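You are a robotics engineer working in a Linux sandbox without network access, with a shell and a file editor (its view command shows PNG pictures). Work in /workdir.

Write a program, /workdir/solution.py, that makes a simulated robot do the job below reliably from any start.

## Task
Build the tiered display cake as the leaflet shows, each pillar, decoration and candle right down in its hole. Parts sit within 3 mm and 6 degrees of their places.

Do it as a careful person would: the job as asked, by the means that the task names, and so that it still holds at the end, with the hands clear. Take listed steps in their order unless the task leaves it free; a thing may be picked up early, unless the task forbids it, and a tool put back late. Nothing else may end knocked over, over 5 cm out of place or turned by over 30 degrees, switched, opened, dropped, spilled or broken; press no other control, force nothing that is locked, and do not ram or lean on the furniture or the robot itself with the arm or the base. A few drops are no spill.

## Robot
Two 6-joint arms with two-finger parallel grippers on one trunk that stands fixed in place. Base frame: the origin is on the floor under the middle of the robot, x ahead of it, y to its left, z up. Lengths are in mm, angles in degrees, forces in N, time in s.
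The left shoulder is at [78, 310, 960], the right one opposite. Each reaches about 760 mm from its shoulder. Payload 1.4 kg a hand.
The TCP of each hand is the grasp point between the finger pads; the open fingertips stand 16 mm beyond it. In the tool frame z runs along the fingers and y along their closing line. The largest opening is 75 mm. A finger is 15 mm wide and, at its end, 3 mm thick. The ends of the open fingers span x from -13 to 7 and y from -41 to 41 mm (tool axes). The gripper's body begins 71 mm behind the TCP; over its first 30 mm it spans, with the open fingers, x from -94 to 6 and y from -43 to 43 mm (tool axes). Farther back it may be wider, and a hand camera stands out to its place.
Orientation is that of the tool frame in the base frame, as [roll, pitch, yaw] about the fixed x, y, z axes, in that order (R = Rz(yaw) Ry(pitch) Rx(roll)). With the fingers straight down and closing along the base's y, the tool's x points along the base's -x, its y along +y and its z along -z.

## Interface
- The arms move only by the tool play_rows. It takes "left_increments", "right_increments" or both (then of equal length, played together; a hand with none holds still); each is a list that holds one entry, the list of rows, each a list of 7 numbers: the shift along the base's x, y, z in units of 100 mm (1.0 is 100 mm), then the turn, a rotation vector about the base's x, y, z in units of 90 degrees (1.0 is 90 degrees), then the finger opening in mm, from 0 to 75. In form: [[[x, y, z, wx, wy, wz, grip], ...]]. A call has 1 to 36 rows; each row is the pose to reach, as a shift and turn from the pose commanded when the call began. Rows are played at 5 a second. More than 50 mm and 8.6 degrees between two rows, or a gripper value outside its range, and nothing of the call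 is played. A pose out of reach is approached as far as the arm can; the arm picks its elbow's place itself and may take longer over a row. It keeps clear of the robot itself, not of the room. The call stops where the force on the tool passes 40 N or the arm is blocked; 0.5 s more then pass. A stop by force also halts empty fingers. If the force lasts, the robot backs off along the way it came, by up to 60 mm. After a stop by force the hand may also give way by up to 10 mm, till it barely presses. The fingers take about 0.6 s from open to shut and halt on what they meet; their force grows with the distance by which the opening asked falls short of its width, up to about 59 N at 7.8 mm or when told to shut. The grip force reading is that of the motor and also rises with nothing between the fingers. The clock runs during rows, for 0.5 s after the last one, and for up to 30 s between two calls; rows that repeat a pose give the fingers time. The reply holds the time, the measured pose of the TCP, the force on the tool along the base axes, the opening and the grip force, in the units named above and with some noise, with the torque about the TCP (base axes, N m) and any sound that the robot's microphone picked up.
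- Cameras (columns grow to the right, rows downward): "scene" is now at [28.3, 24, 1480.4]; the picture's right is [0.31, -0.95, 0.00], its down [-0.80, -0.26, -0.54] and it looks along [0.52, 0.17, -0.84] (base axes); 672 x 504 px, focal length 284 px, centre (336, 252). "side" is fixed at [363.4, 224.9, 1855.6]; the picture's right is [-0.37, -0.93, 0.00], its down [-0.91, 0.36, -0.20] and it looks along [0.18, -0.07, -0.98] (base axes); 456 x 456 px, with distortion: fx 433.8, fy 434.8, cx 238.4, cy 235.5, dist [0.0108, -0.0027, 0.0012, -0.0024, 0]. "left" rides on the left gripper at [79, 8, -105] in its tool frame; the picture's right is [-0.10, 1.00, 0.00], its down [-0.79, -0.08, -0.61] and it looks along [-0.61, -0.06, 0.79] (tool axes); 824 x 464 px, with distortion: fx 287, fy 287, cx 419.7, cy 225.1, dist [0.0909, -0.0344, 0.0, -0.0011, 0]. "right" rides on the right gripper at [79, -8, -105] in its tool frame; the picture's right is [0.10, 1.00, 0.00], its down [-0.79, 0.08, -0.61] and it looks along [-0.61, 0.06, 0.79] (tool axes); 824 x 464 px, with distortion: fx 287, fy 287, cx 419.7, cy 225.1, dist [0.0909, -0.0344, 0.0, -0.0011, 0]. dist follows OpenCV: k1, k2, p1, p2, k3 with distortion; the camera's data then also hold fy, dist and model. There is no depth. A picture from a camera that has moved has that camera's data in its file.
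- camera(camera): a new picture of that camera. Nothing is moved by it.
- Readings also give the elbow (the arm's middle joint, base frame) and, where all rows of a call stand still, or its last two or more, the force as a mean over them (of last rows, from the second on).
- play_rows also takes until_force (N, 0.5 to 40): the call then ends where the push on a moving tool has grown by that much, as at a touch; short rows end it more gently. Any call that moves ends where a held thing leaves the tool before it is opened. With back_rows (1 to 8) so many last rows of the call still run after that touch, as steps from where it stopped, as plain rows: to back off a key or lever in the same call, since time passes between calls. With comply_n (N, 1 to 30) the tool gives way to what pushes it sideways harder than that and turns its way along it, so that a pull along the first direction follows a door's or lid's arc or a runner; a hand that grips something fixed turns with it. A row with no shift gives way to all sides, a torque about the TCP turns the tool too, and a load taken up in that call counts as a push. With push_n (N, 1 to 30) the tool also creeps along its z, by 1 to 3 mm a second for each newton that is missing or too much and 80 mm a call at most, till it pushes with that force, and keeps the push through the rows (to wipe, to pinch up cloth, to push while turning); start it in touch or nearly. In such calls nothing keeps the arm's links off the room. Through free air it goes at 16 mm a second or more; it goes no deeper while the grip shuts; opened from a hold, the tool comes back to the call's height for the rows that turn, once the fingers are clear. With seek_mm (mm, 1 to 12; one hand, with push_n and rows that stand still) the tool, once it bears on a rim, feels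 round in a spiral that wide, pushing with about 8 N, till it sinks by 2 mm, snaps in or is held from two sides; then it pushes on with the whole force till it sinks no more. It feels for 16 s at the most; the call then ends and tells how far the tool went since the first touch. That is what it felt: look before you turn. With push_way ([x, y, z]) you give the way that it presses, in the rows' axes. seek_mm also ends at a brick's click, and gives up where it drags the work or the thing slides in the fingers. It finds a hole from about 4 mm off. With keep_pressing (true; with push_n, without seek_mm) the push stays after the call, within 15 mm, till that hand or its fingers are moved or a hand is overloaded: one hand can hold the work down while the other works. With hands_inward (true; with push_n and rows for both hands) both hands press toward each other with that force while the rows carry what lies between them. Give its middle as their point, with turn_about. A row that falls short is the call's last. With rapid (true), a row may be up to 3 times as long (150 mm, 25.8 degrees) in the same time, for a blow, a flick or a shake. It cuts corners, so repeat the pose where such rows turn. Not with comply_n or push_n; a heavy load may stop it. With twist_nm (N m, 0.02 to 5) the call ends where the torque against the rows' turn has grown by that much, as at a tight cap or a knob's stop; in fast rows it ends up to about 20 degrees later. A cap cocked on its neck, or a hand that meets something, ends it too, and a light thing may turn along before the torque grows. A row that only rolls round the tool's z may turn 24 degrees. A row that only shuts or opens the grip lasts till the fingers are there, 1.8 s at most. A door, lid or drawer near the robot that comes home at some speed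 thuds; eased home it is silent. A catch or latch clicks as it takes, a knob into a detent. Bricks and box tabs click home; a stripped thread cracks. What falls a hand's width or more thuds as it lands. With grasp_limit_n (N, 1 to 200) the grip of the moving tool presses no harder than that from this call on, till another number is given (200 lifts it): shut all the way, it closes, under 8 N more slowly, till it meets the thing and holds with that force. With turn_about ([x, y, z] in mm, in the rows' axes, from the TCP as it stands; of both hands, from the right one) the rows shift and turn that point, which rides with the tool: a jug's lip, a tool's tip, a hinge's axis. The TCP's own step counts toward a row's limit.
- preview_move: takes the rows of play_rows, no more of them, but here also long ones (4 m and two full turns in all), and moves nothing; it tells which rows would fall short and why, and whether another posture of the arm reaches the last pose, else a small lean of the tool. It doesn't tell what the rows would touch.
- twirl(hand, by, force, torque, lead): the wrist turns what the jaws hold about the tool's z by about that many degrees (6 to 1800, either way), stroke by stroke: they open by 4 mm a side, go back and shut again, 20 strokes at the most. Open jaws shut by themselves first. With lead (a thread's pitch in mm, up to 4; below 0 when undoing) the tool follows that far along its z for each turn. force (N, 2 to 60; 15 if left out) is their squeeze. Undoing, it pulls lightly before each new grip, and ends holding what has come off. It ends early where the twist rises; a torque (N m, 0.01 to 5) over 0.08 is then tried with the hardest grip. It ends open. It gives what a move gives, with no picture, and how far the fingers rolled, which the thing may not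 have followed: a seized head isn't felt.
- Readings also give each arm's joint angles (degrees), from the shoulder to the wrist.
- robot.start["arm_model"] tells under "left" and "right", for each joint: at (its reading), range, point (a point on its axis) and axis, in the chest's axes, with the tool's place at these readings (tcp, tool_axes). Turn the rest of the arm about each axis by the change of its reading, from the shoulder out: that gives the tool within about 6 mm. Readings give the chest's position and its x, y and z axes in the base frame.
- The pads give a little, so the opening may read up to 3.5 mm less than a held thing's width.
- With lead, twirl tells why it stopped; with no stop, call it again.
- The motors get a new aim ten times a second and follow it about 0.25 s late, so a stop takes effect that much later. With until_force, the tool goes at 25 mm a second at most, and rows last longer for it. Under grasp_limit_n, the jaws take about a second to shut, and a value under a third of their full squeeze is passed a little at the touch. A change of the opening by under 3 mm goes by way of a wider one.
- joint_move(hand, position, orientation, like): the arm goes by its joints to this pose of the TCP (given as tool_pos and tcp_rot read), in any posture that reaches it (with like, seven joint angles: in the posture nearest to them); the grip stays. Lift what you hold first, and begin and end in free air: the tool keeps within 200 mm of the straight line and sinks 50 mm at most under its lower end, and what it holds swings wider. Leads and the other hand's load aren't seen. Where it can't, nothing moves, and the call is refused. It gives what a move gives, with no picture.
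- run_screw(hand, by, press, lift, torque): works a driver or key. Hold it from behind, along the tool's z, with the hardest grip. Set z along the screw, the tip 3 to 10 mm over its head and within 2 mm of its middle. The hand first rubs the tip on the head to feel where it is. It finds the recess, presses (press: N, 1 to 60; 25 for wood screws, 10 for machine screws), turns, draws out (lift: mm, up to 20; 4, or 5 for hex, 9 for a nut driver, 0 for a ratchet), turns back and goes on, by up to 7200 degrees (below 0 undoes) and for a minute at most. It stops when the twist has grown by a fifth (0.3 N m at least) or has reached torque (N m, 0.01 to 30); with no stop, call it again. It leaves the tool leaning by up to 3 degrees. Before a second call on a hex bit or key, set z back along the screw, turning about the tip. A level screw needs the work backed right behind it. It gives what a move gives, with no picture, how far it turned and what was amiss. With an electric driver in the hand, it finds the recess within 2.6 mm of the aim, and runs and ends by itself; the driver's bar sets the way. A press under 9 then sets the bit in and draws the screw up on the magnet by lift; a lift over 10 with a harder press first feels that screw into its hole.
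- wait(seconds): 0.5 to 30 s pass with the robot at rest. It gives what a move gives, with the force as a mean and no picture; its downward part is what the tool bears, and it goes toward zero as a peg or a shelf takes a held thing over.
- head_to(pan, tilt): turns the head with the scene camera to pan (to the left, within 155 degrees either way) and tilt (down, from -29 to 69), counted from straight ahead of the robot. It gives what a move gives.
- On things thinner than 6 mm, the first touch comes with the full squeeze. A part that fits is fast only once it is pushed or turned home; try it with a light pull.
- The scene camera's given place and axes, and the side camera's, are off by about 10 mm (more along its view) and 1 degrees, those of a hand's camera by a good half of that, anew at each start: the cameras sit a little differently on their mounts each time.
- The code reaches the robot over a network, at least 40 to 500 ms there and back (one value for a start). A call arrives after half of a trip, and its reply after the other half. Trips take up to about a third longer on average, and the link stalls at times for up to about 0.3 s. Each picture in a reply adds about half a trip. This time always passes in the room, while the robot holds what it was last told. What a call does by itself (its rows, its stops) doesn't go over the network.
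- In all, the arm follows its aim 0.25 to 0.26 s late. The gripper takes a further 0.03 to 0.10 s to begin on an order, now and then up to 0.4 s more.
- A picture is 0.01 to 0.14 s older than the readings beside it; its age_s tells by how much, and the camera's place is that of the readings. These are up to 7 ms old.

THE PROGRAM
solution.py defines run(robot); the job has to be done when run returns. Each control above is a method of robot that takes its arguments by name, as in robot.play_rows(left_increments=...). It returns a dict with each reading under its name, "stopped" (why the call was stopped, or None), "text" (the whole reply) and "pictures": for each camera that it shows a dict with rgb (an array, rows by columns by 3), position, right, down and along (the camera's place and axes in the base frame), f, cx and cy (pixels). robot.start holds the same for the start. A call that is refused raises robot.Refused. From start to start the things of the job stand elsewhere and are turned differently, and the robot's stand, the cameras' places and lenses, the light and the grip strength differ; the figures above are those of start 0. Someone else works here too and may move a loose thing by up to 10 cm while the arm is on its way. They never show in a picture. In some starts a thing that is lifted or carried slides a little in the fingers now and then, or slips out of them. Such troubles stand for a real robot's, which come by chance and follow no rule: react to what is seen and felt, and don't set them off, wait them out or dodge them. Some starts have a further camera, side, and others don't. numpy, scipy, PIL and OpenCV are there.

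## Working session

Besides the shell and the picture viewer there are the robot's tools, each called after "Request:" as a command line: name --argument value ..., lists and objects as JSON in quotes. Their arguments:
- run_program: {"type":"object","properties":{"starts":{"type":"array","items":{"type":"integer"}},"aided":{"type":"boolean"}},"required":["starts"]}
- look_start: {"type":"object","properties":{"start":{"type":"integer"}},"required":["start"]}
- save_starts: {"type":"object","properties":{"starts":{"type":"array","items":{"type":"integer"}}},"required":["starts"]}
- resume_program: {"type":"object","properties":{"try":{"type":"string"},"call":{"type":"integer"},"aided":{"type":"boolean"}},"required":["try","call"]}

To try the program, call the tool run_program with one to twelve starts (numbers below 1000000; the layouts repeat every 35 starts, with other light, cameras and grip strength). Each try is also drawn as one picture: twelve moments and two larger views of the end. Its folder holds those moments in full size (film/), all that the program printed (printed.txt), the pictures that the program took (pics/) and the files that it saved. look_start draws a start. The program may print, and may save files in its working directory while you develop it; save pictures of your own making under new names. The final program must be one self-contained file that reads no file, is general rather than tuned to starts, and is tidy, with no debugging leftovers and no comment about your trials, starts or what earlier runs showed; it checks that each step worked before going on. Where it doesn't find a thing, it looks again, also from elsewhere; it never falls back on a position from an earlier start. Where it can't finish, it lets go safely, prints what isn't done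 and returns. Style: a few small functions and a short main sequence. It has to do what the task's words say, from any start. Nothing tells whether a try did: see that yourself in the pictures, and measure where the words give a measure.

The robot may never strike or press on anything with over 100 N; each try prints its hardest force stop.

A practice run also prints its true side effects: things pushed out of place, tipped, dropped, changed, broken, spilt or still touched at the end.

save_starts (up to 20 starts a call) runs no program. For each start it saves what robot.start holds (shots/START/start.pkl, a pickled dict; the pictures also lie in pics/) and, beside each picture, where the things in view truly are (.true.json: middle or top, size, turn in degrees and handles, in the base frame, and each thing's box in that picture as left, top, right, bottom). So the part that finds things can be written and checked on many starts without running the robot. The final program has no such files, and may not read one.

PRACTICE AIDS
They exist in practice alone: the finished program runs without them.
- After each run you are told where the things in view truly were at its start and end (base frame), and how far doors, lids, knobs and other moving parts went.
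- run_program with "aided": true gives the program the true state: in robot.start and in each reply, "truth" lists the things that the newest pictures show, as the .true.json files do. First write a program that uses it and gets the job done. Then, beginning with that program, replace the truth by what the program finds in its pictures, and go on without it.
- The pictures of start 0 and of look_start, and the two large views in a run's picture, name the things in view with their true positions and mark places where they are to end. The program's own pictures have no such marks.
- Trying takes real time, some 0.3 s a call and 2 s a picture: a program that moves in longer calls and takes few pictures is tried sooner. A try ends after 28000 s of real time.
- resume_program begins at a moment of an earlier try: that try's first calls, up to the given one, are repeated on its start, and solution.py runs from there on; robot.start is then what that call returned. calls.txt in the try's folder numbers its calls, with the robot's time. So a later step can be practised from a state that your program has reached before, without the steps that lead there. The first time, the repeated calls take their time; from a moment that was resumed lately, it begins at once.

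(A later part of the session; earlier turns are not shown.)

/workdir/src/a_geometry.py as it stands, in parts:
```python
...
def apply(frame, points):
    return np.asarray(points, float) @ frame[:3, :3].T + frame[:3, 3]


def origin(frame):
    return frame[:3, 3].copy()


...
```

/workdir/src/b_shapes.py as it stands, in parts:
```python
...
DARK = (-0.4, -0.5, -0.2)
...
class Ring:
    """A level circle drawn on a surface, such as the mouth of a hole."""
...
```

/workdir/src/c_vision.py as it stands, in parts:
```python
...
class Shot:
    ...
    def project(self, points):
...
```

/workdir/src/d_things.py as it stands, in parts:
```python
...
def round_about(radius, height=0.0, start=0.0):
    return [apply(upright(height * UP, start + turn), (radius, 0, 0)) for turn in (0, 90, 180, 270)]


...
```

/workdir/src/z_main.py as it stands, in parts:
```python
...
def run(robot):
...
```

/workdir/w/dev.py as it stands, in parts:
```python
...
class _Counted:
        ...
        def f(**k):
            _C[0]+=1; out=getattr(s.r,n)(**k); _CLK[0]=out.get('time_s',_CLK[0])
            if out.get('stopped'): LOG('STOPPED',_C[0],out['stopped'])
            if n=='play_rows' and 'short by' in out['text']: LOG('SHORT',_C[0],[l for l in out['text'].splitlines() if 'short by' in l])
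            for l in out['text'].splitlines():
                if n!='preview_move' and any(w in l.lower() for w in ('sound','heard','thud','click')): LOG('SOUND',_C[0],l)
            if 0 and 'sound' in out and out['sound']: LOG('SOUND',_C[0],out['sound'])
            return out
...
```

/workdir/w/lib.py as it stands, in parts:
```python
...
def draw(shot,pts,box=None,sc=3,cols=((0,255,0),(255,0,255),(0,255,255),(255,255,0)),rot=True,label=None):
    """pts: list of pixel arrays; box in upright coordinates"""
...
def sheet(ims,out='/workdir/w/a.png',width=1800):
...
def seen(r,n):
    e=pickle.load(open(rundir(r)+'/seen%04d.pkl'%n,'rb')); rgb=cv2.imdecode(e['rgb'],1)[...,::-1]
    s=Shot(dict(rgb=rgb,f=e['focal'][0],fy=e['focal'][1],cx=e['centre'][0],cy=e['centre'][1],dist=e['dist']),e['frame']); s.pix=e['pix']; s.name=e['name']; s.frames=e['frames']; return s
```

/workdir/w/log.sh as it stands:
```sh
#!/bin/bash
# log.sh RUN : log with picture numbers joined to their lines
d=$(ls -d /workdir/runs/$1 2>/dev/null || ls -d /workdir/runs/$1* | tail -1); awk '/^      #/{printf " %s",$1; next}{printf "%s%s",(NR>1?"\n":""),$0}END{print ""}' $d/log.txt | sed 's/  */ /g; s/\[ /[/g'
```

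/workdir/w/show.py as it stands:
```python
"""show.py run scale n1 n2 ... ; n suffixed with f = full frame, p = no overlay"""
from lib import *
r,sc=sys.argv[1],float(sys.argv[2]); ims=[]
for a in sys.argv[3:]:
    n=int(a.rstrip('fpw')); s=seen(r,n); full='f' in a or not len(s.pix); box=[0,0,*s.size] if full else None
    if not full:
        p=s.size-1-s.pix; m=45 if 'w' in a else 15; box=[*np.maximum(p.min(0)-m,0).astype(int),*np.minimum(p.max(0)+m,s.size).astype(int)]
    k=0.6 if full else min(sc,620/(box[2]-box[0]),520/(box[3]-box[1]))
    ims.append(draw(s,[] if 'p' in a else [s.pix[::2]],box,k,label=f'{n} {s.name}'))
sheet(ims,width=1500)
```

```bash
cd /workdir; for s in 7 11 13 27 8; do w/log.sh 026_start$s | tail -7 | cut -c1-220; echo; done; cat w/lib.py
```

```text
 adjust l/large tier 0.59(550) l/heart 0.83(107) r/large tier 0.89(681) r/heart 0.87(105) #259 #260
SEATED heart 0.85 212 [0.0 -0.1 0.2 -0.0 0.2 -0.8]
CHECK heart call 707 sim 1755.50 real 2055 cpu 206
 travel right [230.0 -530.0 1050.0] rise 0 0 spare 12.0 [30.0 30.0] 30
 travel left [301.6 195.5 806.5] rise 300 130 spare -24.1 [17.5 30.0] 15
TROUBLE final the left hand found no free way
CHECK gave up call 709 sim 1766.00 real 2062 cpu 207

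 adjust l/large tier 0.72(445) l/heart 0.86(108) r/large tier 0.79(548) r/heart 0.95(85) #291 #292
SEATED heart 0.90 193 [-0.3 0.2 -0.0 -0.2 0.2 -0.8]
CHECK heart call 803 sim 2056.50 real 2396 cpu 218
 travel right [230.0 -530.0 1050.0] rise 0 0 spare 8.9 [26.9 30.0] 38
 travel left [299.6 209.7 806.5] rise 300 130 spare -12.9 [18.0 30.0] 17
TROUBLE final the left hand found no free way
CHECK gave up call 806 sim 2068.10 real 2402 cpu 219

 adjust l/large tier 0.72(432) l/heart 0.82(108) r/large tier 0.86(704) r/heart 0.84(98) #355 #356
SEATED heart 0.83 206 [0.0 -0.4 0.4 0.4 -0.3 0.1]
CHECK heart call 915 sim 2645.00 real 2860 cpu 242
 travel right [230.0 -530.0 1050.0] rise 0 0 spare 12.0 [30.0 30.0] 31
 travel left [311.6 260.9 806.5] rise 300 130 spare -45.3 [19.0 30.0] 24
TROUBLE final the left hand found no free way
CHECK gave up call 917 sim 2656.10 real 2866 cpu 243

SEATED heart 0.82 216 [0.0 -0.3 0.3 -0.0 0.1 0.3]
CHECK heart call 718 sim 1880.80 real 2136 cpu 223
 travel right [230.0 -530.0 1050.0] rise 0 0 spare 3.0 [30.0 15.2] 34
 travel left [320.0 117.6 806.5] rise 300 130 spare -5.8 [20.1 14.0] 17
SHORT 721 ["left hand out of reach, approached as far as the arm can: row 14 (row 14: the arm would meet the robot's body; short by 13.0 mm and 0.0 degrees)"]
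TROUBLE final the left hand found no free way
CHECK gave up call 721 sim 1895.80 real 2143 cpu 224

 adjust l/large tier 0.76(385) l/heart 0.81(108) r/large tier 0.84(748) r/heart 0.88(107) #296 #297
SEATED heart 0.84 215 [-0.1 0.4 0.3 -0.2 -0.8 -0.6]
CHECK heart call 787 sim 1985.60 real 2302 cpu 220
 travel right [230.0 -530.0 1050.0] rise 0 0 spare 12.0 [30.0 30.0] 31
 travel left [314.1 221.0 806.5] rise 300 130 spare -21.1 [18.8 30.0] 15
TROUBLE final the left hand found no free way
CHECK gave up call 789 sim 1996.60 real 2308 cpu 221

import glob,json,pickle,sys,os,time
_src=''.join(open(f).read() for f in sorted(glob.glob('/workdir/src/[a-y]_*.py')))
exec(compile(_src,'src','exec'),globals())
from scipy.optimize import least_squares
np.set_printoptions(suppress=True,linewidth=200,precision=2)
def load(path):
    c=json.load(open(path[:-4]+'.json')); c['rgb']=cv2.imread(path)[...,::-1].copy()
    for k in ('position','right','down','along'): c[k]=np.array(c[k],float)
    return c
def draw(shot,pts,box=None,sc=3,cols=((0,255,0),(255,0,255),(0,255,255),(255,255,0)),rot=True,label=None):
    """pts: list of pixel arrays; box in upright coordinates"""
    im=np.clip(shot.rgb,0,255).astype(np.uint8)[...,::-1]
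    if rot: im=im[::-1,::-1]; pts=[shot.size-1-p for p in pts]
    if box is None:
        a=np.vstack(pts); box=[*np.maximum(a.min(0)-15,0).astype(int),*np.minimum(a.max(0)+15,shot.size).astype(int)]
    im=cv2.resize(np.ascontiguousarray(im[box[1]:box[3],box[0]:box[2]]),None,fx=sc,fy=sc,interpolation=cv2.INTER_CUBIC)
    for k,p in enumerate(pts):
        for u in (p-box[:2]+.5)*sc-.5: cv2.circle(im,tuple(int(v) for v in np.round(u*8)),8 if sc>=2 else 5,cols[k%len(cols)],-1,cv2.LINE_AA,3)
    if label: cv2.putText(im,str(label),(3,14),0,0.5,(0,255,255),1)
    return im
def sheet(ims,out='/workdir/w/a.png',width=1800):
    rows=[[]]; w=0
    for i in ims:
        i=i[:,:width]
        if w+i.shape[1]>width: rows.append([]); w=0
        rows[-1].append(i); w+=i.shape[1]
    R=[]
    for r in rows:
        h=max(i.shape[0] for i in r); x=np.hstack([np.pad(i,((0,h-i.shape[0]),(0,0),(0,0))) for i in r]); R.append(x)
    W=max(x.shape[1] for x in R)
    cv2.imwrite(out,np.vstack([np.pad(x,((0,0),(0,W-x.shape[1]),(0,0))) for x in R]))
def tool_of(rep,side):
    T=pose(rep[side+'_tool_pos']); T[:3,:3]=Rotation.from_euler('xyz',rep[side+'_tcp_rot'],degrees=True).as_matrix(); return T
EYES=pickle.load(open('/workdir/w/eyes.pkl','rb'))
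def hshot(e,start,side=None):
    side=side or e.get('side','left'); T=tool_of(e['rep'],side); s=Shot(e['pic'],T@EYES[start,side]); s.tool=T; s.gap=e['rep'][side+'_finger_gap']; s.hand=moved(hand_solids(s.gap),T); return s
def fshot(path,start,gap=75):
    """from a saved picture file"""
    p=load(path); side='left' if 'left' in os.path.basename(path) else 'right'
    st=pickle.load(open(f'/workdir/shots/{start}/start.pkl','rb')); C=inverse(tool_of(st,side))@camera_pose(st['pictures'][side])
    T=camera_pose(p)@inverse(C); s=Shot(p,T@EYES[start,side]); s.tool=T; s.gap=gap; s.hand=moved(hand_solids(gap),T); return s
def truth(start):
    return json.load(open(f'/workdir/shots/{start}/pics/000_scene.true.json'))
from scipy.spatial import cKDTree
def side_view(shot,F,z0,z1,rr,sc=7,gain=1.0):
    e=apply(inverse(F),shot.eye); u=unit(np.array([-e[1],e[0],0]))
    zs=np.arange(z1,z0,-1/sc); rs=np.arange(-rr,rr,1/sc)
    pts=zs[:,None,None]*UP+rs[None,:,None]*u
    pix=shot.project(apply(F,pts.reshape(-1,3))).reshape(len(zs),len(rs),2).astype(np.float32)
    im=np.clip(cv2.remap(shot.rgb,pix,None,cv2.INTER_CUBIC)*gain,0,255).astype(np.uint8)[...,::-1].copy(); o=im.copy()
    for z in range(int(np.ceil(z0/5))*5,int(z1),5):
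        y=int(round((z1-z)*sc)); cv2.line(o,(0,y),(im.shape[1],y),(255,255,0),1)
    for r in range(-int(rr/5)*5,int(rr)+1,5):
        x=int(round((r+rr)*sc)); cv2.line(o,(x,0),(x,im.shape[0]),(255,255,0) if r else (0,255,255),1)
    im=cv2.addWeighted(im,.75,o,.25,0)
    for z in range(int(np.ceil(z0/10))*10,int(z1),10): cv2.putText(im,str(z),(0,int((z1-z)*sc)),0,.4,(0,255,255),1)
    cv2.putText(im,'el %d'%np.degrees(np.arctan2(e[2]-(z0+z1)/2,np.hypot(*e[:2]))),(25,12),0,.4,(0,255,255),1)
    return im
def refine(build,x0,sig,shots,frames,doubt=spread(3,1,1),reaches=(4,3,2,2,2),names=None):
    """joint fit of shape parameters and poses"""
    x=np.array(x0,float); n=len(x); G=list(frames); frames=list(frames); sig=np.broadcast_to(sig,n).astype(float); m=len(shots)
    for reach in reaches:
        N=n+6*m; H=np.zeros((N,N)); g=np.zeros(N); H[:n,:n]=np.diag(1/sig**2); g[:n]=(x0-x)/sig**2; res=[]
        M=build(x); MP=[build(x+0.08*np.eye(n)[k]) for k in range(n)]
        for i,(sh,F) in enumerate(zip(shots,frames)):
            scr=getattr(sh,'hand',())
            pts,pix,nor,col=visible_outline(sh,moved(M,F),scr); off,st=find_edges(sh,pix,nor,col,reach)
            J=np.zeros((len(pts),N)); J[:,n+6*i:n+6*i+6]=np.einsum('nik,ni->nk',pixel_jacobian(sh,pts,pix,F),nor)
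            for k in range(n):
                _,p2,n2,_=visible_outline(sh,moved(MP[k],F),scr); d,j=cKDTree(np.c_[p2,n2*3]).query(np.c_[pix,nor*3])
                J[:,k]=np.where(d<3,np.clip(((p2[j]-pix)*unit(nor+n2[j])).sum(1)/0.08,-6,6),0)
            w=np.clip((st-3)/12,0,1)/(1+(off/(reach/3))**2)**2; res.append(off[st>6])
            H+=J.T@(J*w[:,None]); g+=J.T@(w*off); s=slice(n+6*i,n+6*i+6); D=np.linalg.inv(doubt); H[s,s]+=D; g[s]+=D@step_between(F,G[i])
        d=np.linalg.solve(H,g); x=x+d[:n]; frames=[nudged(F,d[n+6*i:n+6*i+6]) for i,F in enumerate(frames)]
    sd=np.sqrt(np.diag(np.linalg.inv(H)))[:n]
    print('median res %.2f'%np.median(abs(np.concatenate(res))),' '.join(f'{names[k] if names else k}={x[k]:.1f}({sd[k]:.1f})' for k in range(n)))
    return x,frames
def kept(run):
    out={}
    for e in pickle.load(open(glob.glob(f'/workdir/runs/{run}*')[0]+'/shots.pkl','rb')):
        s=Shot(e['pic'],e['tool']@e['camera']); s.tool=e['tool']; s.gap=e['gap']; s.hand=moved(hand_solids(s.gap),s.tool); s.side=e['side']; out[e['name']]=s
    return out
def LOG(*a): print(*a)
def SEEN(*a): pass
def CHECK(*a): pass
def rundir(r): return f'/workdir/runs/{r}' if os.path.isdir(f'/workdir/runs/{r}') else sorted(glob.glob(f'/workdir/runs/{r}*'))[-1]
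def seen(r,n):
    e=pickle.load(open(rundir(r)+'/seen%04d.pkl'%n,'rb')); rgb=cv2.imdecode(e['rgb'],1)[...,::-1]
    s=Shot(dict(rgb=rgb,f=e['focal'][0],fy=e['focal'][1],cx=e['centre'][0],cy=e['centre'][1],dist=e['dist']),e['frame']); s.pix=e['pix']; s.name=e['name']; s.frames=e['frames']; return s
```

```bash
cd /workdir; for s in 2 27 7 11 8 13 3 16 5 12; do echo "== $s"; w/log.sh 026_start$s | awk '/PLAN pink/{p=1} /CHECK pink/{p=0} p' | grep "PLAN\| tip\|SEATED\|TROUBLE" | cut -c1-100 | sed 's/ tip //; s/tilt //' | head -19 | tr '\n' ';' ; echo; done
```

```text
== 2
PLAN pink tier left [40.0 0.0 0.0 30.0 30.0] [668.0 413.9 813.4];REPLAN pink tier left [40.0 -7.5 -7.5 30.0 30.0] [648.5 406.7 813.4];[-4.7 10.2 30.5] [1.6 0.9 0.3];[0.8 -0.6 16.5] [-0.0 0.1 0.0];[4.2 -8.0 9.1] [0.9 -0.4 -0.3];[0.4 0.5 15.5] [0.1 0.0 0.2];[0.8 0.4 16.6] [0.0 0.0 0.0];[-0.0 1.1 4.7] [0.8 1.7 -0.2];[1.2 2.4 0.3] [0.1 -0.1 0.1];SEATED pink tier 0.80 488 [0.1 0.6 -0.7 0.4 -0.7 0.3];
== 27
PLAN pink tier left [40.0 -22.5 -22.5 30.0 30.0] [632.4 392.8 813.4];REPLAN pink tier left [40.0 -15.0 -15.0 30.0 30.0] [638.1 424.4 813.4];[-7.4 6.4 27.5] [-1.3 1.2 -0.3];[1.8 -0.9 17.4] [0.4 0.6 -0.4];[-1.1 -0.0 3.0] [1.0 2.5 -0.6];[-1.3 0.7 -0.5] [0.4 0.2 -0.0];SEATED pink tier 0.82 601 [-0.8 0.6 -1.5 -0.4 -0.0 0.2];
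== 7
PLAN pink tier left [50.0 -7.5 -7.5 30.0 30.0] [711.8 393.3 813.4];[-4.6 1.8 27.4] [-0.7 0.8 0.0];[0.9 -0.8 17.1] [0.1 -0.0 0.1];[-1.7 0.8 2.3] [1.2 2.0 -0.0];[0.0 0.9 -0.4] [0.5 0.0 -0.0];SEATED pink tier 0.77 486 [0.1 0.9 -1.9 -0.4 0.2 0.0];
== 11
PLAN pink tier left [40.0 -7.5 -7.5 30.0 30.0] [596.3 445.0 813.4];[-5.6 7.8 26.8] [1.4 1.6 0.9];[1.3 -0.4 17.0] [0.2 0.2 0.3];[2.9 -2.1 8.2] [0.1 1.0 0.4];[7.5 -5.4 8.6] [-1.0 -1.9 0.2];[0.5 -0.6 15.7] [-0.0 0.1 -0.1];[2.2 -1.7 8.0] [-0.0 0.9 0.1];[7.6 -4.1 8.3] [-0.9 -1.6 0.1];[2.4 0.6 16.9] [0.2 -0.0 0.1];[1.0 -0.1 17.5] [0.0 0.2 0.2];[1.8 -0.3 8.0] [0.2 1.1 0.5];[7.1 -4.2 8.5] [-0.7 -1.8 -0.0];TROUBLE the pink tier did not go into its place;[-5.9 -3.5 32.0] [0.3 1.1 0.8];[1.0 -1.0 18.4] [-0.1 0.2 0.1];[-1.5 0.1 4.6] [0.5 2.2 0.1];[-0.0 -0.1 -0.7] [-0.2 -0.1 -0.5];SEATED pink tier 0.83 565 [-0.2 0.6 -1.5 -0.9 -0.1 -0.2];
== 8
PLAN pink tier left [40.0 22.5 22.5 30.0 30.0] [647.1 464.9 813.4];[-1.0 4.5 34.6] [1.0 -0.6 -0.6];[-0.0 -0.5 17.2] [-0.1 0.3 0.2];[1.6 -0.6 8.6] [0.2 1.0 0.2];[7.5 -1.1 9.5] [-0.3 -1.7 0.0];[1.6 -0.2 17.9] [-0.1 0.0 0.1];[2.8 -1.0 8.9] [0.2 1.0 0.1];[9.4 -1.4 9.7] [-0.4 -2.1 0.0];[-0.7 0.2 16.5] [0.1 0.2 0.2];[1.0 -0.9 16.7] [-0.1 0.1 -0.0];[4.4 -2.2 8.8] [0.1 0.6 -0.0];TROUBLE the pink tier did not go into its place;[0.2 0.6 37.7] [-0.2 -0.5 -0.0];[1.7 -0.7 16.9] [-0.0 0.3 0.1];[3.4 -1.9 8.5] [-0.1 1.1 0.3];[9.2 -3.5 8.7] [-0.9 -2.0 0.2];[0.2 -0.8 15.9] [-0.1 0.2 0.1];[4.5 -3.0 8.5] [0.0 0.7 0.1];[0.5 -0.1 16.9] [0.1 0.0 0.2];
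== 13
PLAN pink tier left [40.0 -7.5 -7.5 30.0 30.0] [626.9 455.8 813.4];REPLAN pink tier left [40.0 -7.5 -7.5 30.0 30.0] [631.9 432.4 813.4];[-4.6 6.4 29.2] [1.0 0.8 0.2];[-0.7 -0.4 17.5] [0.0 0.2 -0.1];[0.8 -0.2 17.4] [0.0 -0.2 -0.1];[2.2 -1.1 8.2] [0.3 0.7 -0.2];[8.3 -3.9 8.9] [-0.7 -2.1 0.0];[-0.1 0.5 15.5] [0.0 0.3 -0.1];[1.9 0.0 16.9] [0.0 0.0 -0.0];[4.2 -0.4 8.0] [0.3 0.8 0.1];[0.4 -0.3 19.4] [0.0 -0.0 0.3];[0.7 -0.3 8.1] [0.4 1.2 0.3];[6.4 -3.8 8.5] [-0.7 -1.5 -0.1];TROUBLE the pink tier did not go into its place;[-6.8 -0.0 30.8] [0.8 1.8 -0.1];[1.6 0.1 16.6] [0.1 -0.2 0.3];[1.0 0.7 7.9] [0.6 0.9 0.5];[6.7 -1.7 9.7] [-0.3 -1.8 0.3];[1.1 -0.4 15.9] [0.2 0.3 0.1];
== 3
PLAN pink tier left [40.0 -7.5 -7.5 30.0 30.0] [651.8 459.4 813.4];REPLAN pink tier left [40.0 -7.5 -7.5 30.0 30.0] [643.3 434.2 813.4];[-3.5 6.2 31.1] [1.4 0.8 0.2];[0.3 -0.5 16.3] [-0.0 0.4 0.0];[2.4 -2.9 8.4] [0.9 1.0 -0.1];[7.9 -3.5 9.9] [-0.6 -1.7 -0.1];[0.9 -0.5 16.4] [0.0 -0.0 0.0];[4.0 -1.6 8.6] [0.1 0.9 0.0];[1.5 0.6 16.1] [0.2 -0.2 0.0];[-0.6 0.9 7.4] [0.7 1.5 0.6];[3.3 -0.5 8.8] [0.4 0.5 0.0];TROUBLE the pink tier did not go into its place;[-7.6 3.2 26.6] [0.4 1.8 0.6];[1.3 -0.3 16.2] [-0.1 0.2 0.2];[3.8 -1.4 9.5] [0.2 0.9 0.5];[0.7 -1.3 15.8] [-0.1 -0.0 0.2];[1.3 -0.8 16.0] [-0.1 0.1 0.3];[2.3 -0.5 9.5] [0.1 0.8 0.6];[3.7 -0.1 17.0] [0.1 -0.4 0.2];
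== 16
PLAN pink tier left [60.0 0.0 0.0 28.1 30.0] [743.0 412.1 813.4];REPLAN pink tier left [55.0 -7.5 -7.5 28.8 30.0] [722.6 424.1 813.4];[-4.3 9.1 31.2] [1.3 0.6 0.3];[3.6 -0.8 19.8] [-0.2 -0.6 0.0];[2.6 -0.9 17.8] [-0.1 -0.6 0.1];[1.4 -0.8 17.0] [-0.0 -0.2 0.2];[2.2 -1.1 8.7] [0.1 0.7 0.2];[6.2 -1.3 8.4] [-0.4 -1.5 0.0];[0.2 0.3 15.4] [0.0 0.3 0.1];[-0.7 0.4 6.1] [0.2 1.3 0.2];[8.1 -1.1 8.4] [-0.3 -1.7 0.1];[-0.5 -0.2 16.9] [-0.1 0.3 0.2];[0.4 -0.1 15.9] [0.1 0.2 -0.0];[0.6 0.7 6.6] [0.2 1.1 0.1];[6.3 -2.1 8.2] [-0.3 -1.4 -0.1];TROUBLE the pink tier did not go into its place;[-6.2 3.3 28.4] [1.0 1.8 0.1];[2.6 -1.5 18.6] [-0.1 -0.1 -0.1];[1.1 -0.6 17.2] [-0.2 -0.1 -0.0];
== 5
PLAN pink tier left [40.0 -7.5 -7.5 30.0 30.0] [617.5 426.7 813.4];REPLAN pink tier left [40.0 -7.5 -7.5 30.0 30.0] [633.8 423.1 813.4];[-1.9 2.1 33.4] [-1.5 -0.6 0.1];[1.2 1.2 17.6] [0.4 0.2 0.2];[0.8 -0.0 17.0] [0.0 0.2 0.0];[3.2 -0.8 8.6] [0.2 0.8 0.2];[7.1 -2.3 9.1] [-0.6 -1.7 0.0];[0.2 -0.4 15.0] [0.2 0.4 -0.0];[2.8 -2.1 8.3] [0.2 0.9 0.1];[6.7 -2.8 9.0] [-0.5 -1.6 0.0];[0.8 1.1 16.1] [0.4 0.1 0.1];[0.6 0.4 17.0] [0.2 0.2 0.1];[2.2 -0.2 8.7] [0.4 0.9 0.1];[7.2 -2.3 9.4] [-0.6 -1.7 0.2];TROUBLE the pink tier did not go into its place;[-6.3 1.4 30.2] [1.4 1.3 0.1];[0.4 -0.3 15.8] [0.0 0.3 0.2];[1.6 -1.2 8.9] [0.2 0.9 0.2];[8.2 -2.7 9.8] [-0.6 -1.9 -0.1];
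== 12
PLAN pink tier left [40.0 22.5 22.5 30.0 30.0] [635.3 461.2 813.4];REPLAN pink tier left [40.0 22.5 22.5 30.0 30.0] [632.2 444.5 813.4];[-5.3 5.2 28.3] [0.1 1.8 0.3];[0.7 -0.9 16.9] [-0.1 0.2 0.2];[3.4 -4.6 8.8] [0.8 0.9 0.3];[1.5 0.0 16.8] [0.3 -0.5 -0.1];[3.6 -2.6 8.3] [0.5 -0.1 -0.1];[1.3 -0.6 17.0] [0.2 -0.0 0.0];[0.8 -0.4 8.7] [0.7 0.8 0.1];[4.1 -1.1 9.9] [-0.4 -0.8 0.1];TROUBLE the pink tier did not go into its place;[-5.9 6.9 29.3] [-0.1 0.7 0.8];[-2.1 1.9 16.0] [0.2 0.8 0.2];[0.6 -0.9 16.8] [0.2 0.2 0.0];[4.4 -5.8 9.2] [1.2 0.9 0.3];[1.6 -1.9 17.6] [-0.1 -0.1 -0.1];[0.9 -1.2 19.3] [-0.2 -0.4 0.0];[-1.5 -0.1 2.7] [0.8 1.7 -0.0];[0.2 0.3 0.8] [0.0 -0.2 -0.1];
```

```bash
cd /workdir/w; python3 show.py 026_start10 3 129p 131p 133p 131 && echo ok
```

```text
ok
```

View /workdir/w/a.png

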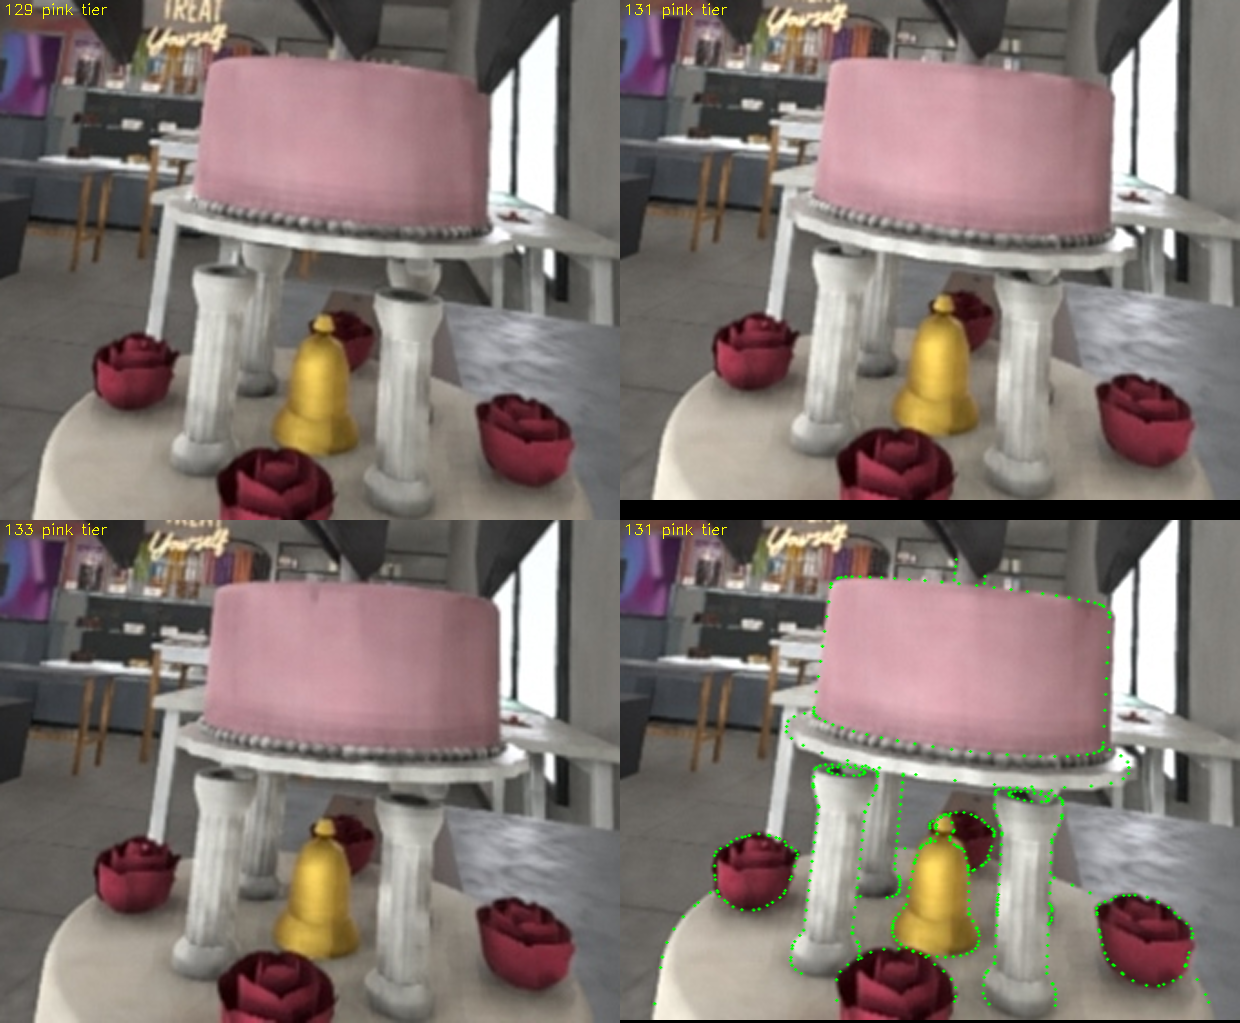

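```bash
cd /workdir/w; cat > t.py <<'E'
from lib import *
ims=[]
for r,ns in (('026_start10',(129,131,133)),):
  for n in ns:
    s=seen(r,n); F=s.frames[0]
    feet=[Ring((x,y,z),rr,DARK) for x,y,_ in round_about(46.7,0,45) for z,rr in ((-73.4,3),)]
    pts=np.vstack([apply(F,f.rows[:,:3]) for f in feet]); pix=s.project(pts)
    p=s.size-1-pix; box=[*(p.min(0)-25).astype(int),*(p.max(0)+25).astype(int)]
    ims.append(draw(s,[],box,5,label=n)); ims.append(draw(s,[pix[::2],s.pix[::2]],box,5))
    print(s.eye,origin(F))
sheet(ims,width=1700)
E
python3 t.py
```

```text
[ 465.26 -141.99  933.56] [452.71 134.1  959.66]
[ 464.96 -141.78  933.96] [454.82 132.63 951.79]
[ 464.87 -141.79  933.83] [456.8  133.52 952.83]
```

View /workdir/w/a.png

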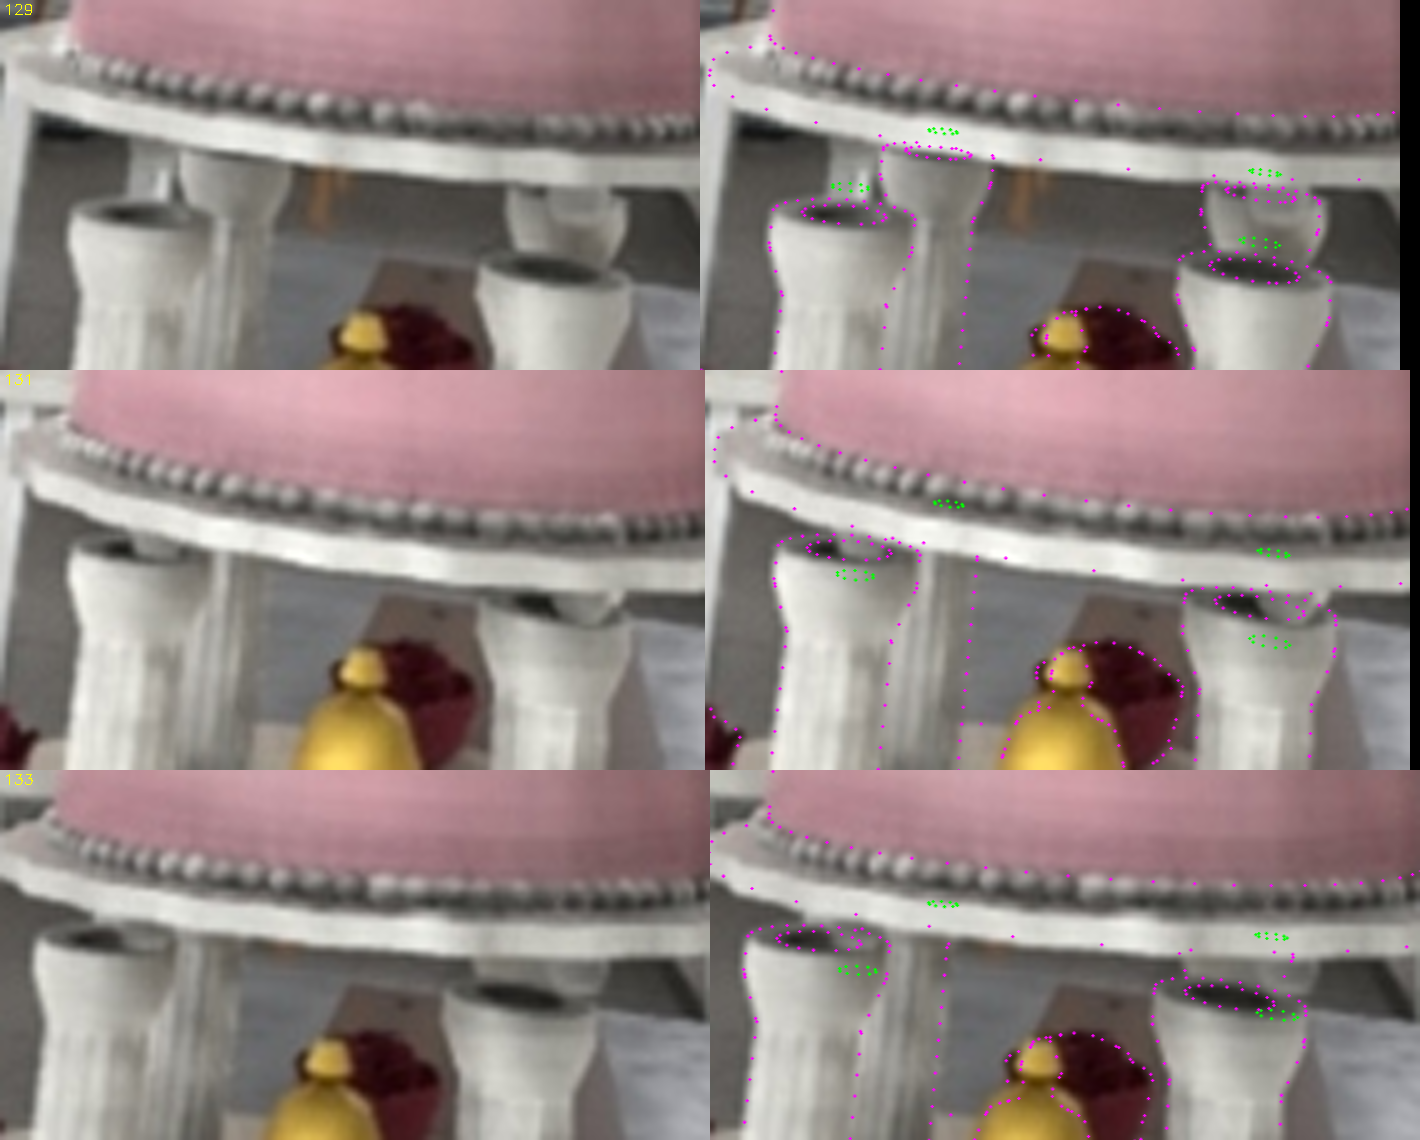

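```bash
cd /workdir; w/log.sh 026_start2 | awk '/PLAN candle holder/{p=1} p' | cut -c1-190 | head -32; echo; w/log.sh 026_start12 | awk '/PLAN candle holder/{p++} p>1' | cut -c1-190 | grep -v "settle" | head -24; for s in 2 12 5 7 8 11 13 27; do echo $s $(w/log.sh 026_start$s | grep "gripped candle holder" | awk '{print $4}') / $(w/log.sh 026_start$s | grep "gripped candle [0-9]" | awk '{print $3}'); done
```

```text
PLAN candle holder left [20.0 -45.0 0.0 9.4 4.2] [445.3 -118.2 766.0]
 travel right [230.0 -530.0 1050.0] rise 0 0 spare 12.0 [30.0 30.0] 36
 travel left [396.9 -65.8 899.2] rise 90 0 spare 3.0 [16.5 30.0] 17
 sight left low rack [-22.0 26.5 2.5 -1.7 0.7 -0.5] share 0.57 832 #162
REPLAN candle holder left [15.0 -37.5 0.0 9.7 6.7] [425.3 -87.9 766.0]
 travel left [424.9 -87.6 823.3] rise 0 0 spare 3.0 [30.0 16.2] 6
 sight left low rack [0.9 2.2 -0.9 -0.0 0.3 0.2] share 0.49 642 #163
 moved left [-0.0 -0.0 0.0 0.0 -0.0 0.0]
 moved candle holder [0.0 0.0 0.0 0.0 0.0 0.0]
 adjust l/low rack 0.54(581) l/candle holder 0.00(61) #164
 sight left low rack [-0.7 -1.2 -0.2 0.1 0.0 -0.1] share 0.52 527 #165
 moved left [-0.0 0.0 0.0 0.0 0.0 0.0]
 moved candle holder [0.0 0.0 0.0 0.0 0.0 0.0]
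 adjust l/low rack 0.58(465) l/candle holder 0.00(62) #166
 settle [1.2 0.7 2.3 -0.2 -0.2 0.3]
 settle [0.1 0.3 -0.3 0.0 -0.1 -0.1]
 grasp miss [0.1 0.3 -0.3 0.0 -0.1 -0.1]
 gripped candle holder 0.00 [0.5 -1.0 1.9 -0.2 -0.1 -0.0] 11.10
TROUBLE the fingers missed the candle holder
CHECK trouble call 422 sim 1058.90 real 1274 cpu 137
PLAN candle holder left [15.0 -37.5 0.0 9.7 6.7] [425.8 -86.9 766.0]
 travel left [377.3 -35.8 899.3] rise 0 0 spare 12.0 [30.0 30.0] 7
 sight left low rack [-0.6 -1.1 0.7 -0.1 -0.2 -0.2] share 0.53 639 #167
 travel left [424.6 -87.3 823.3] rise 0 0 spare 3.0 [30.0 16.3] 8
 sight left low rack [-0.6 -0.2 -0.2 0.0 0.0 -0.0] share 0.51 609 #168
 moved left [-0.0 0.0 0.0 0.0 -0.0 -0.0]
 moved candle holder [0.0 0.0 0.0 0.0 0.0 0.0]
 adjust l/low rack 0.57(548) l/candle holder 0.00(61) #169
 sight left low rack [-0.7 -1.2 -0.1 0.1 0.1 -0.1] share 0.52 531 #170
 moved left [-0.0 0.0 0.0 0.0 -0.0 -0.0]
 moved candle holder [0.0 0.0 0.0 0.0 0.0 0.0]
 adjust l/low rack 0.59(469) l/candle holder 0.00(62) #171

REPLAN candle holder left [20.0 -45.0 0.0 10.0 4.2] [422.7 -105.1 766.0]
 travel left [421.8 -104.0 823.2] rise 0 0 spare 9.7 [30.0 27.7] 8
 sight left low rack [-0.2 0.0 1.7 -0.2 -0.1 -0.0] share 0.56 735 #202
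 moved left [-0.0 0.0 -0.0 -0.0 -0.0 -0.0]
 moved candle holder [-0.0 0.1 -0.1 -0.0 0.0 0.0]
 adjust l/low rack 0.52(675) l/candle holder 0.97(60) #203
 sight left low rack [-0.1 -0.0 -0.4 0.1 0.0 0.1] share 0.51 647 #204
 moved left [0.0 0.0 -0.1 -0.1 0.0 -0.0]
 moved candle holder [-0.0 0.1 -0.1 -0.1 0.0 0.0]
 adjust l/low rack 0.46(586) l/candle holder 0.95(60) #205
 grasp miss [-0.3 -0.2 0.9 -0.3 0.0 -0.0]
 gripped candle holder 16.30 [0.6 -0.6 1.5 -0.2 -0.1 0.0] 14.70
 lifted 16.30 [0.3 -0.5 3.6 -0.1 -0.2 0.0] [-1.8 1.7 -2.7]
 in hand [1.0 -0.8 0.9 -0.4 -0.8 -0.0] [(0.86, 69), (0.85, 68)]
 travel left [499.9 147.4 1008.8] rise 60 0 spare 0.4 [19.3 6.4] 17
 side view 129 0.68
 travel right [423.3 31.2 1022.5] rise 0 0 spare 6.1 [24.1 30.0] 29
 in hand [2.7 0.0 -2.5 0.1 2.0 -0.0] [(0.7, 43), (0.95, 44)]
 sight left large tier [0.2 5.9 -5.2 -0.1 -0.5 0.1] share 0.86 267
 sight right large tier [4.8 -7.2 -1.5 -0.9 -0.4 -0.5] share 0.80 463
 moved left [-0.2 0.1 0.2 0.0 -0.1 0.0]
 moved right [-0.0 -0.1 0.0 0.0 0.1 -0.1]
 moved candle holder [-2.9 0.1 3.3 0.1 1.0 -0.0]
 moved pink tier [-0.0 0.1 -0.1 0.0 0.0 0.0]
2 0.00 0.10 0.10 0.00 0.00 /
12 16.30 0.10 0.10 0.00 0.00 0.00 /
5 17.50 16.80 16.80 16.20 / 6.60 7.00 6.70
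7 16.00 17.10 16.80 16.20 / 6.90 6.90 7.00 7.20
8 16.70 17.30 16.80 16.80 / 6.60 6.70 7.00 6.80
11 15.90 17.20 16.10 16.80 / 6.70 7.00 7.10 7.10
13 16.10 17.30 16.50 16.50 / 6.70 7.10 7.50 7.10
27 16.80 17.20 16.50 16.20 / 7.00 7.20 7.00 7.00
```

```bash
cd /workdir; w/log.sh 026_start14 | awk '/PLAN rose/{p++} p>1' | cut -c1-190 | grep -v "moved" | head -56
```

```text
PLAN rose left [40.0 45.0 60.0 9.9 13.9] [438.4 492.0 782.0]
 travel right [230.0 -530.0 1050.0] rise 0 0 spare 12.0 [30.0 30.0] 28
 travel left [371.1 457.5 914.3] rise 0 0 spare 3.0 [16.7 30.0] 18
 sight left high rack [3.5 -1.5 -5.9 1.0 0.9 0.0] share 0.99 425
 travel left [439.1 485.2 845.3] rise 0 0 spare 10.2 [30.0 28.2] 8
 sight left high rack [-2.0 2.4 0.4 0.1 0.1 -0.2] share 0.92 417
 adjust l/high rack 0.91(340) l/rose 0.90(77) #91
 sight left high rack [-0.9 1.3 0.2 -0.2 0.1 0.1] share 0.81 349
 adjust l/high rack 0.76(262) l/rose 0.90(83) #92
 settle [0.2 0.0 2.2 0.1 -0.3 0.1]
 grasp miss [0.2 0.0 2.2 0.1 -0.3 0.1]
 gripped rose 29.40 [0.2 0.0 0.1 -0.1 -0.0 -0.1] 14.60
 lifted 29.40 [1.8 0.6 2.4 0.2 -0.3 0.0] [0.1 -0.2 -2.8]
 in hand [-0.3 -0.2 -0.0 0.1 -0.3 0.0] [(0.99, 118), (0.99, 118)]
 travel left [464.3 55.6 895.3] rise 90 0 spare 6.6 [17.3 24.6] 27
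 side view 221 0.50
 travel right [440.7 -164.2 915.7] rise 0 0 spare 12.0 [30.0 30.0] 34
 in hand [-0.1 -0.1 0.1 0.1 -0.3 -0.0] [(0.97, 118), (0.96, 118)]
 sight left large tier [0.3 1.6 8.9 2.3 0.7 0.5] share 0.85 835
 sight right large tier [10.8 -1.5 -6.5 -0.5 -0.7 -1.5] share 0.65 1143
 adjust l/large tier 0.86(835) l/rose 0.97(118) r/large tier 0.67(1104) r/rose 0.88(122) #93 #94
 tip [2.8 -2.2 47.3] tilt [-2.4 -1.8 -0.5]
 settle [0.2 0.4 -1.4 0.4 0.1 0.0]
 adjust l/large tier 0.74(854) l/rose 1.00(118) r/large tier 0.71(971) r/rose 0.92(121) #95 #96
 tip [20.8 -18.6 26.0] tilt [-4.7 -3.2 -0.2]
 settle [-0.5 0.7 -1.2 0.4 0.3 -0.0]
 settle [1.0 -1.2 3.2 -0.3 -0.2 0.0]
 settle [0.8 -0.9 1.9 -0.1 -0.1 -0.0]
 adjust l/large tier 0.74(879) l/rose 1.00(118) r/large tier 0.68(1065) r/rose 0.92(119) #97 #98
 tip [28.8 -24.0 29.2] tilt [-5.1 -5.5 0.0]
 settle [-0.8 1.6 -5.1 0.4 0.4 -0.0]
 settle [-0.9 0.5 0.5 0.0 -0.0 0.0]
 settle [-1.2 1.0 -2.5 0.1 0.3 0.1]
 adjust l/large tier 0.75(871) l/rose 0.98(118) r/large tier 0.68(999) r/rose 0.85(117) #99 #100
 tip [27.9 -23.2 23.5] tilt [-4.4 -5.7 0.2]
 settle [1.3 -0.7 4.4 -0.3 -0.5 -0.1]
 settle [0.5 -0.7 -1.9 0.0 0.1 0.2]
 settle [1.2 -0.7 2.2 -0.1 -0.3 0.3]
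 adjust l/large tier 0.74(873) l/rose 1.00(118) r/large tier 0.67(1065) r/rose 0.91(121) #101 #102
 tip [28.6 -23.6 28.8] tilt [-4.9 -5.5 0.2]
 settle [-1.0 0.4 0.8 0.0 0.3 -0.1]
 settle [-1.2 1.4 -3.2 0.2 0.2 -0.0]
 settle [-0.4 -0.5 -3.2 0.1 0.2 -0.2]
 adjust l/large tier 0.77(879) l/rose 0.97(118) r/large tier 0.70(987) r/rose 0.91(117) #103 #104
 tip [27.9 -23.8 22.7] tilt [-4.4 -5.5 -0.3]
TROUBLE the rose could not be brought over its place
CHECK trouble call 274 sim 744.50 real 859 cpu 82
 travel right [230.0 -530.0 1050.0] rise 0 0 spare 12.0 [30.0 30.0] 35
 travel left [501.9 25.0 892.3] rise 0 0 spare 12.0 [30.0 30.0] 5
 side view 224 0.49
 travel right [441.6 -165.5 915.7] rise 0 0 spare 12.0 [30.0 30.0] 34
 in hand [0.0 0.1 -0.1 0.1 -0.0 0.0] [(0.93, 118), (0.93, 118)]
 sight left large tier [0.9 0.8 -0.5 0.1 -0.0 0.0] share 0.78 967
 sight right large tier [-3.0 3.5 -0.6 0.3 0.1 0.4] share 0.69 1054
 adjust l/large tier 0.78(967) l/rose 0.93(118) r/large tier 0.70(1027) r/rose 0.88(130) #105 #106
 tip [40.7 -36.1 47.3] tilt [-7.3 -8.6 0.2]
```

```bash
cd /workdir/w; ./log.sh 026_start12 | awk '/PLAN candle holder/{p++} p>2' | cut -c1-150 | grep "PLAN\|sight\|gripped\|adjust" | sed -n '1,14p'; ./log.sh 026_start2 | grep "^find"; ./log.sh 026_start12 | grep "^find"; ls ../runs/026_start2 | grep -v "seen\|state"; python3 show.py 026_start2 2 162f 163f 164f 166f
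```

```text
PLAN candle holder right [50.0 30.0 90.0 9.8 8.6] [415.3 -154.5 766.0]
 sight right low rack [-6.9 -43.9 -6.0 0.3 1.4 0.1] share 0.78 720
REPLAN candle holder right [55.0 37.5 90.0 9.9 8.8] [425.2 -100.1 766.0]
 sight right low rack [-3.3 5.7 0.7 0.5 -0.4 0.5] share 0.71 556
 adjust r/low rack 0.78(494) r/candle holder 0.03(62) #218
 sight right low rack [-0.8 -0.5 -1.4 -0.0 0.1 0.0] share 0.69 524
 adjust r/low rack 0.77(459) r/candle holder 0.05(65) #219
 gripped candle holder 0.10 [-0.1 0.3 0.1 0.0 0.0 0.0] 10.60
PLAN candle holder right [55.0 37.5 90.0 9.9 8.8] [420.1 -95.6 766.0]
 sight right low rack [1.8 -4.5 1.6 -0.5 0.6 -0.5] share 0.78 506
 sight right low rack [-1.3 2.7 -2.5 0.5 -0.6 0.5] share 0.73 584
 adjust r/low rack 0.79(526) r/candle holder 0.07(60) #220
 sight right low rack [-0.1 -0.5 -0.2 0.1 -0.1 -0.0] share 0.68 541
 adjust r/low rack 0.78(465) r/candle holder 0.01(76) #221
find large tier [575.4 173.9 824.2] -4.45 0.95 565
find pink tier [668.0 413.9 812.8] -2.40 0.98 380
find small tier [647.1 -18.2 785.1] -0.00 0.88 205
find high rack [435.2 488.8 783.2] -6.56 0.99 1196
find low rack [476.3 -166.5 766.0] 3.40 0.92 857
find large tier [606.3 156.3 822.1] 1.65 0.90 572
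find pink tier [635.3 461.2 811.4] -9.56 0.98 381
find small tier [648.0 -46.0 785.2] -0.00 0.88 206
find high rack [475.0 452.9 780.7] 1.13 0.98 1210
find low rack [462.3 -139.2 766.5] -5.17 0.91 859
calls.txt
film
film.png
log.txt
pics
printed.txt
solution.py
```

View /workdir/w/a.png

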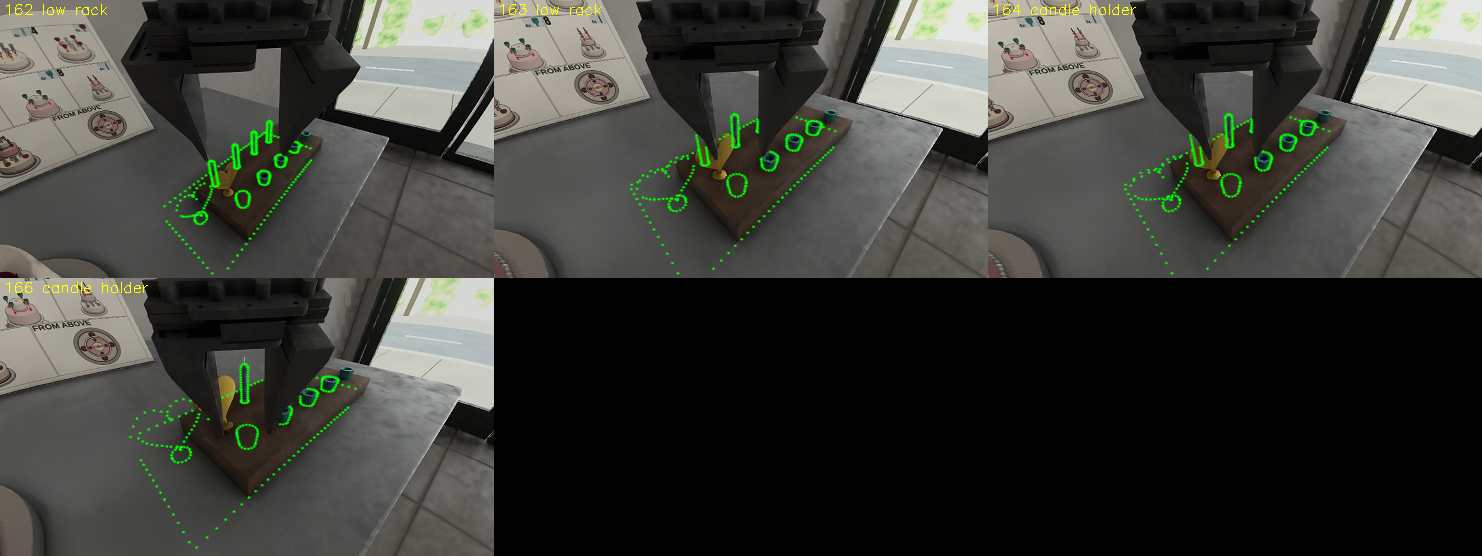

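```bash
cd /workdir; python3 - <<'E'
import re,glob,subprocess,numpy as np
for d in sorted(glob.glob('runs/026*')):
    L=subprocess.run(['w/log.sh',d[5:]],capture_output=True,text=True).stdout.splitlines(); cur=''; out=[]
    for l in L:
        if l.startswith('PLAN'): cur=' '.join(l.split('[')[0].split()[1:])
        m=re.match(r' in hand \[(.*?)\] (.*)',l)
        if m:
            v=np.array(m.group(1).split(),float)
            if np.linalg.norm(v[:3])>3.5 or np.linalg.norm(v[3:])>4: out.append(f'{cur}: {v} {m.group(2)}')
        m=re.match(r' sight (\w+) (.*?) \[(.*?)\] share (\S+) (\d+)',l)
        if m:
            v=np.array(m.group(3).split(),float)
            if np.linalg.norm(v[:2])>33 or (float(m.group(4))<0.45 and int(m.group(5))>50): out.append(f'{cur}: {l}')
        if l.startswith('find') and cur: out.append(l)
    print(d); [print('   ',o[:150]) for o in out[:9]]
E
```

```text
runs/026_start10
    pink tier left: [ 0.5  0.1 -3.5 -0.3  0.1  0.2] [(0.8, 240), (0.8, 239)]
runs/026_start11
    pink tier left:  sight left large tier [-7.1 -9.3 1.2 -0.9 0.4 0.0] share 0.38 56 #155
runs/026_start12
    candle holder left: [ 2.7  0.  -2.5  0.1  2.  -0. ] [(0.7, 43), (0.95, 44)]
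    candle holder right:  sight right low rack [-6.9 -43.9 -6.0 0.3 1.4 0.1] share 0.78 720
runs/026_start13
    candle holder right: [ 4.2  0.8 -0.6 -0.7  4.2 -0. ] [(0.79, 80), (0.99, 93)]
runs/026_start14
runs/026_start16
    bell left:  sight left high rack [-14.4 -33.4 -2.9 -0.2 0.4 1.5] share 0.68 1206
    bell left:  sight left high rack [0.1 0.2 -0.4 -0.1 0.1 -0.0] share 0.33 675 #3
    bell left:  sight left high rack [1.8 55.5 2.9 0.9 -0.7 -0.0] share 0.95 1245
runs/026_start2
    candle holder left:  sight left low rack [-22.0 26.5 2.5 -1.7 0.7 -0.5] share 0.57 832 #162
runs/026_start27
    :  sight left large tier [-4.9 36.4 -11.9 -0.0 2.2 3.3] share 0.94 545
    small tier right:  sight right small tier [8.0 36.1 6.1 3.0 -0.2 0.4] share 0.94 204
    small tier right:  sight right small tier [2.1 -2.2 -2.9 -0.3 -0.1 0.0] share 0.11 202 #141
    candle holder left:  sight left low rack [9.9 36.1 11.5 1.5 -1.8 2.2] share 0.89 786
runs/026_start3
    pink tier left:  sight left large tier [-15.9 -34.8 2.4 -3.6 0.4 -1.0] share 0.35 85 #134
    pink tier left:  sight left large tier [-17.9 -32.7 2.3 -3.5 0.3 -0.7] share 0.35 88 #147
runs/026_start5
    pink tier left:  sight left large tier [-7.0 -45.8 11.9 -4.9 -0.0 0.7] share 0.13 159 #159
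    pink tier left:  sight left large tier [-22.6 -39.1 7.6 -3.2 1.9 0.5] share 0.17 113 #164
    candle holder left: [-3.8  4.2  3.   3.8  3.5 -0. ] [(0.53, 74), (0.63, 82)]
    candle holder left: [-4.3  4.9  3.   4.3  3.8  0. ] [(0.39, 75), (0.59, 86)]
    candle left: [ 3.3 -4.3  3.  -3.2 -2.4  0. ] [(0.74, 68), (0.84, 61)]
    candle left: [-0.3  0.1 -3.9  0.1  0.5 -0. ] [(0.84, 63), (1.0, 67)]
runs/026_start7
runs/026_start8
    candle holder right: [ 4.9  2.1  0.5 -0.  -1.  -0. ] [(0.75, 91), (0.87, 89)]
    candle holder left: [-4.   3.2  2.2  3.   3.5  0. ] [(0.45, 77), (0.67, 84)]
```

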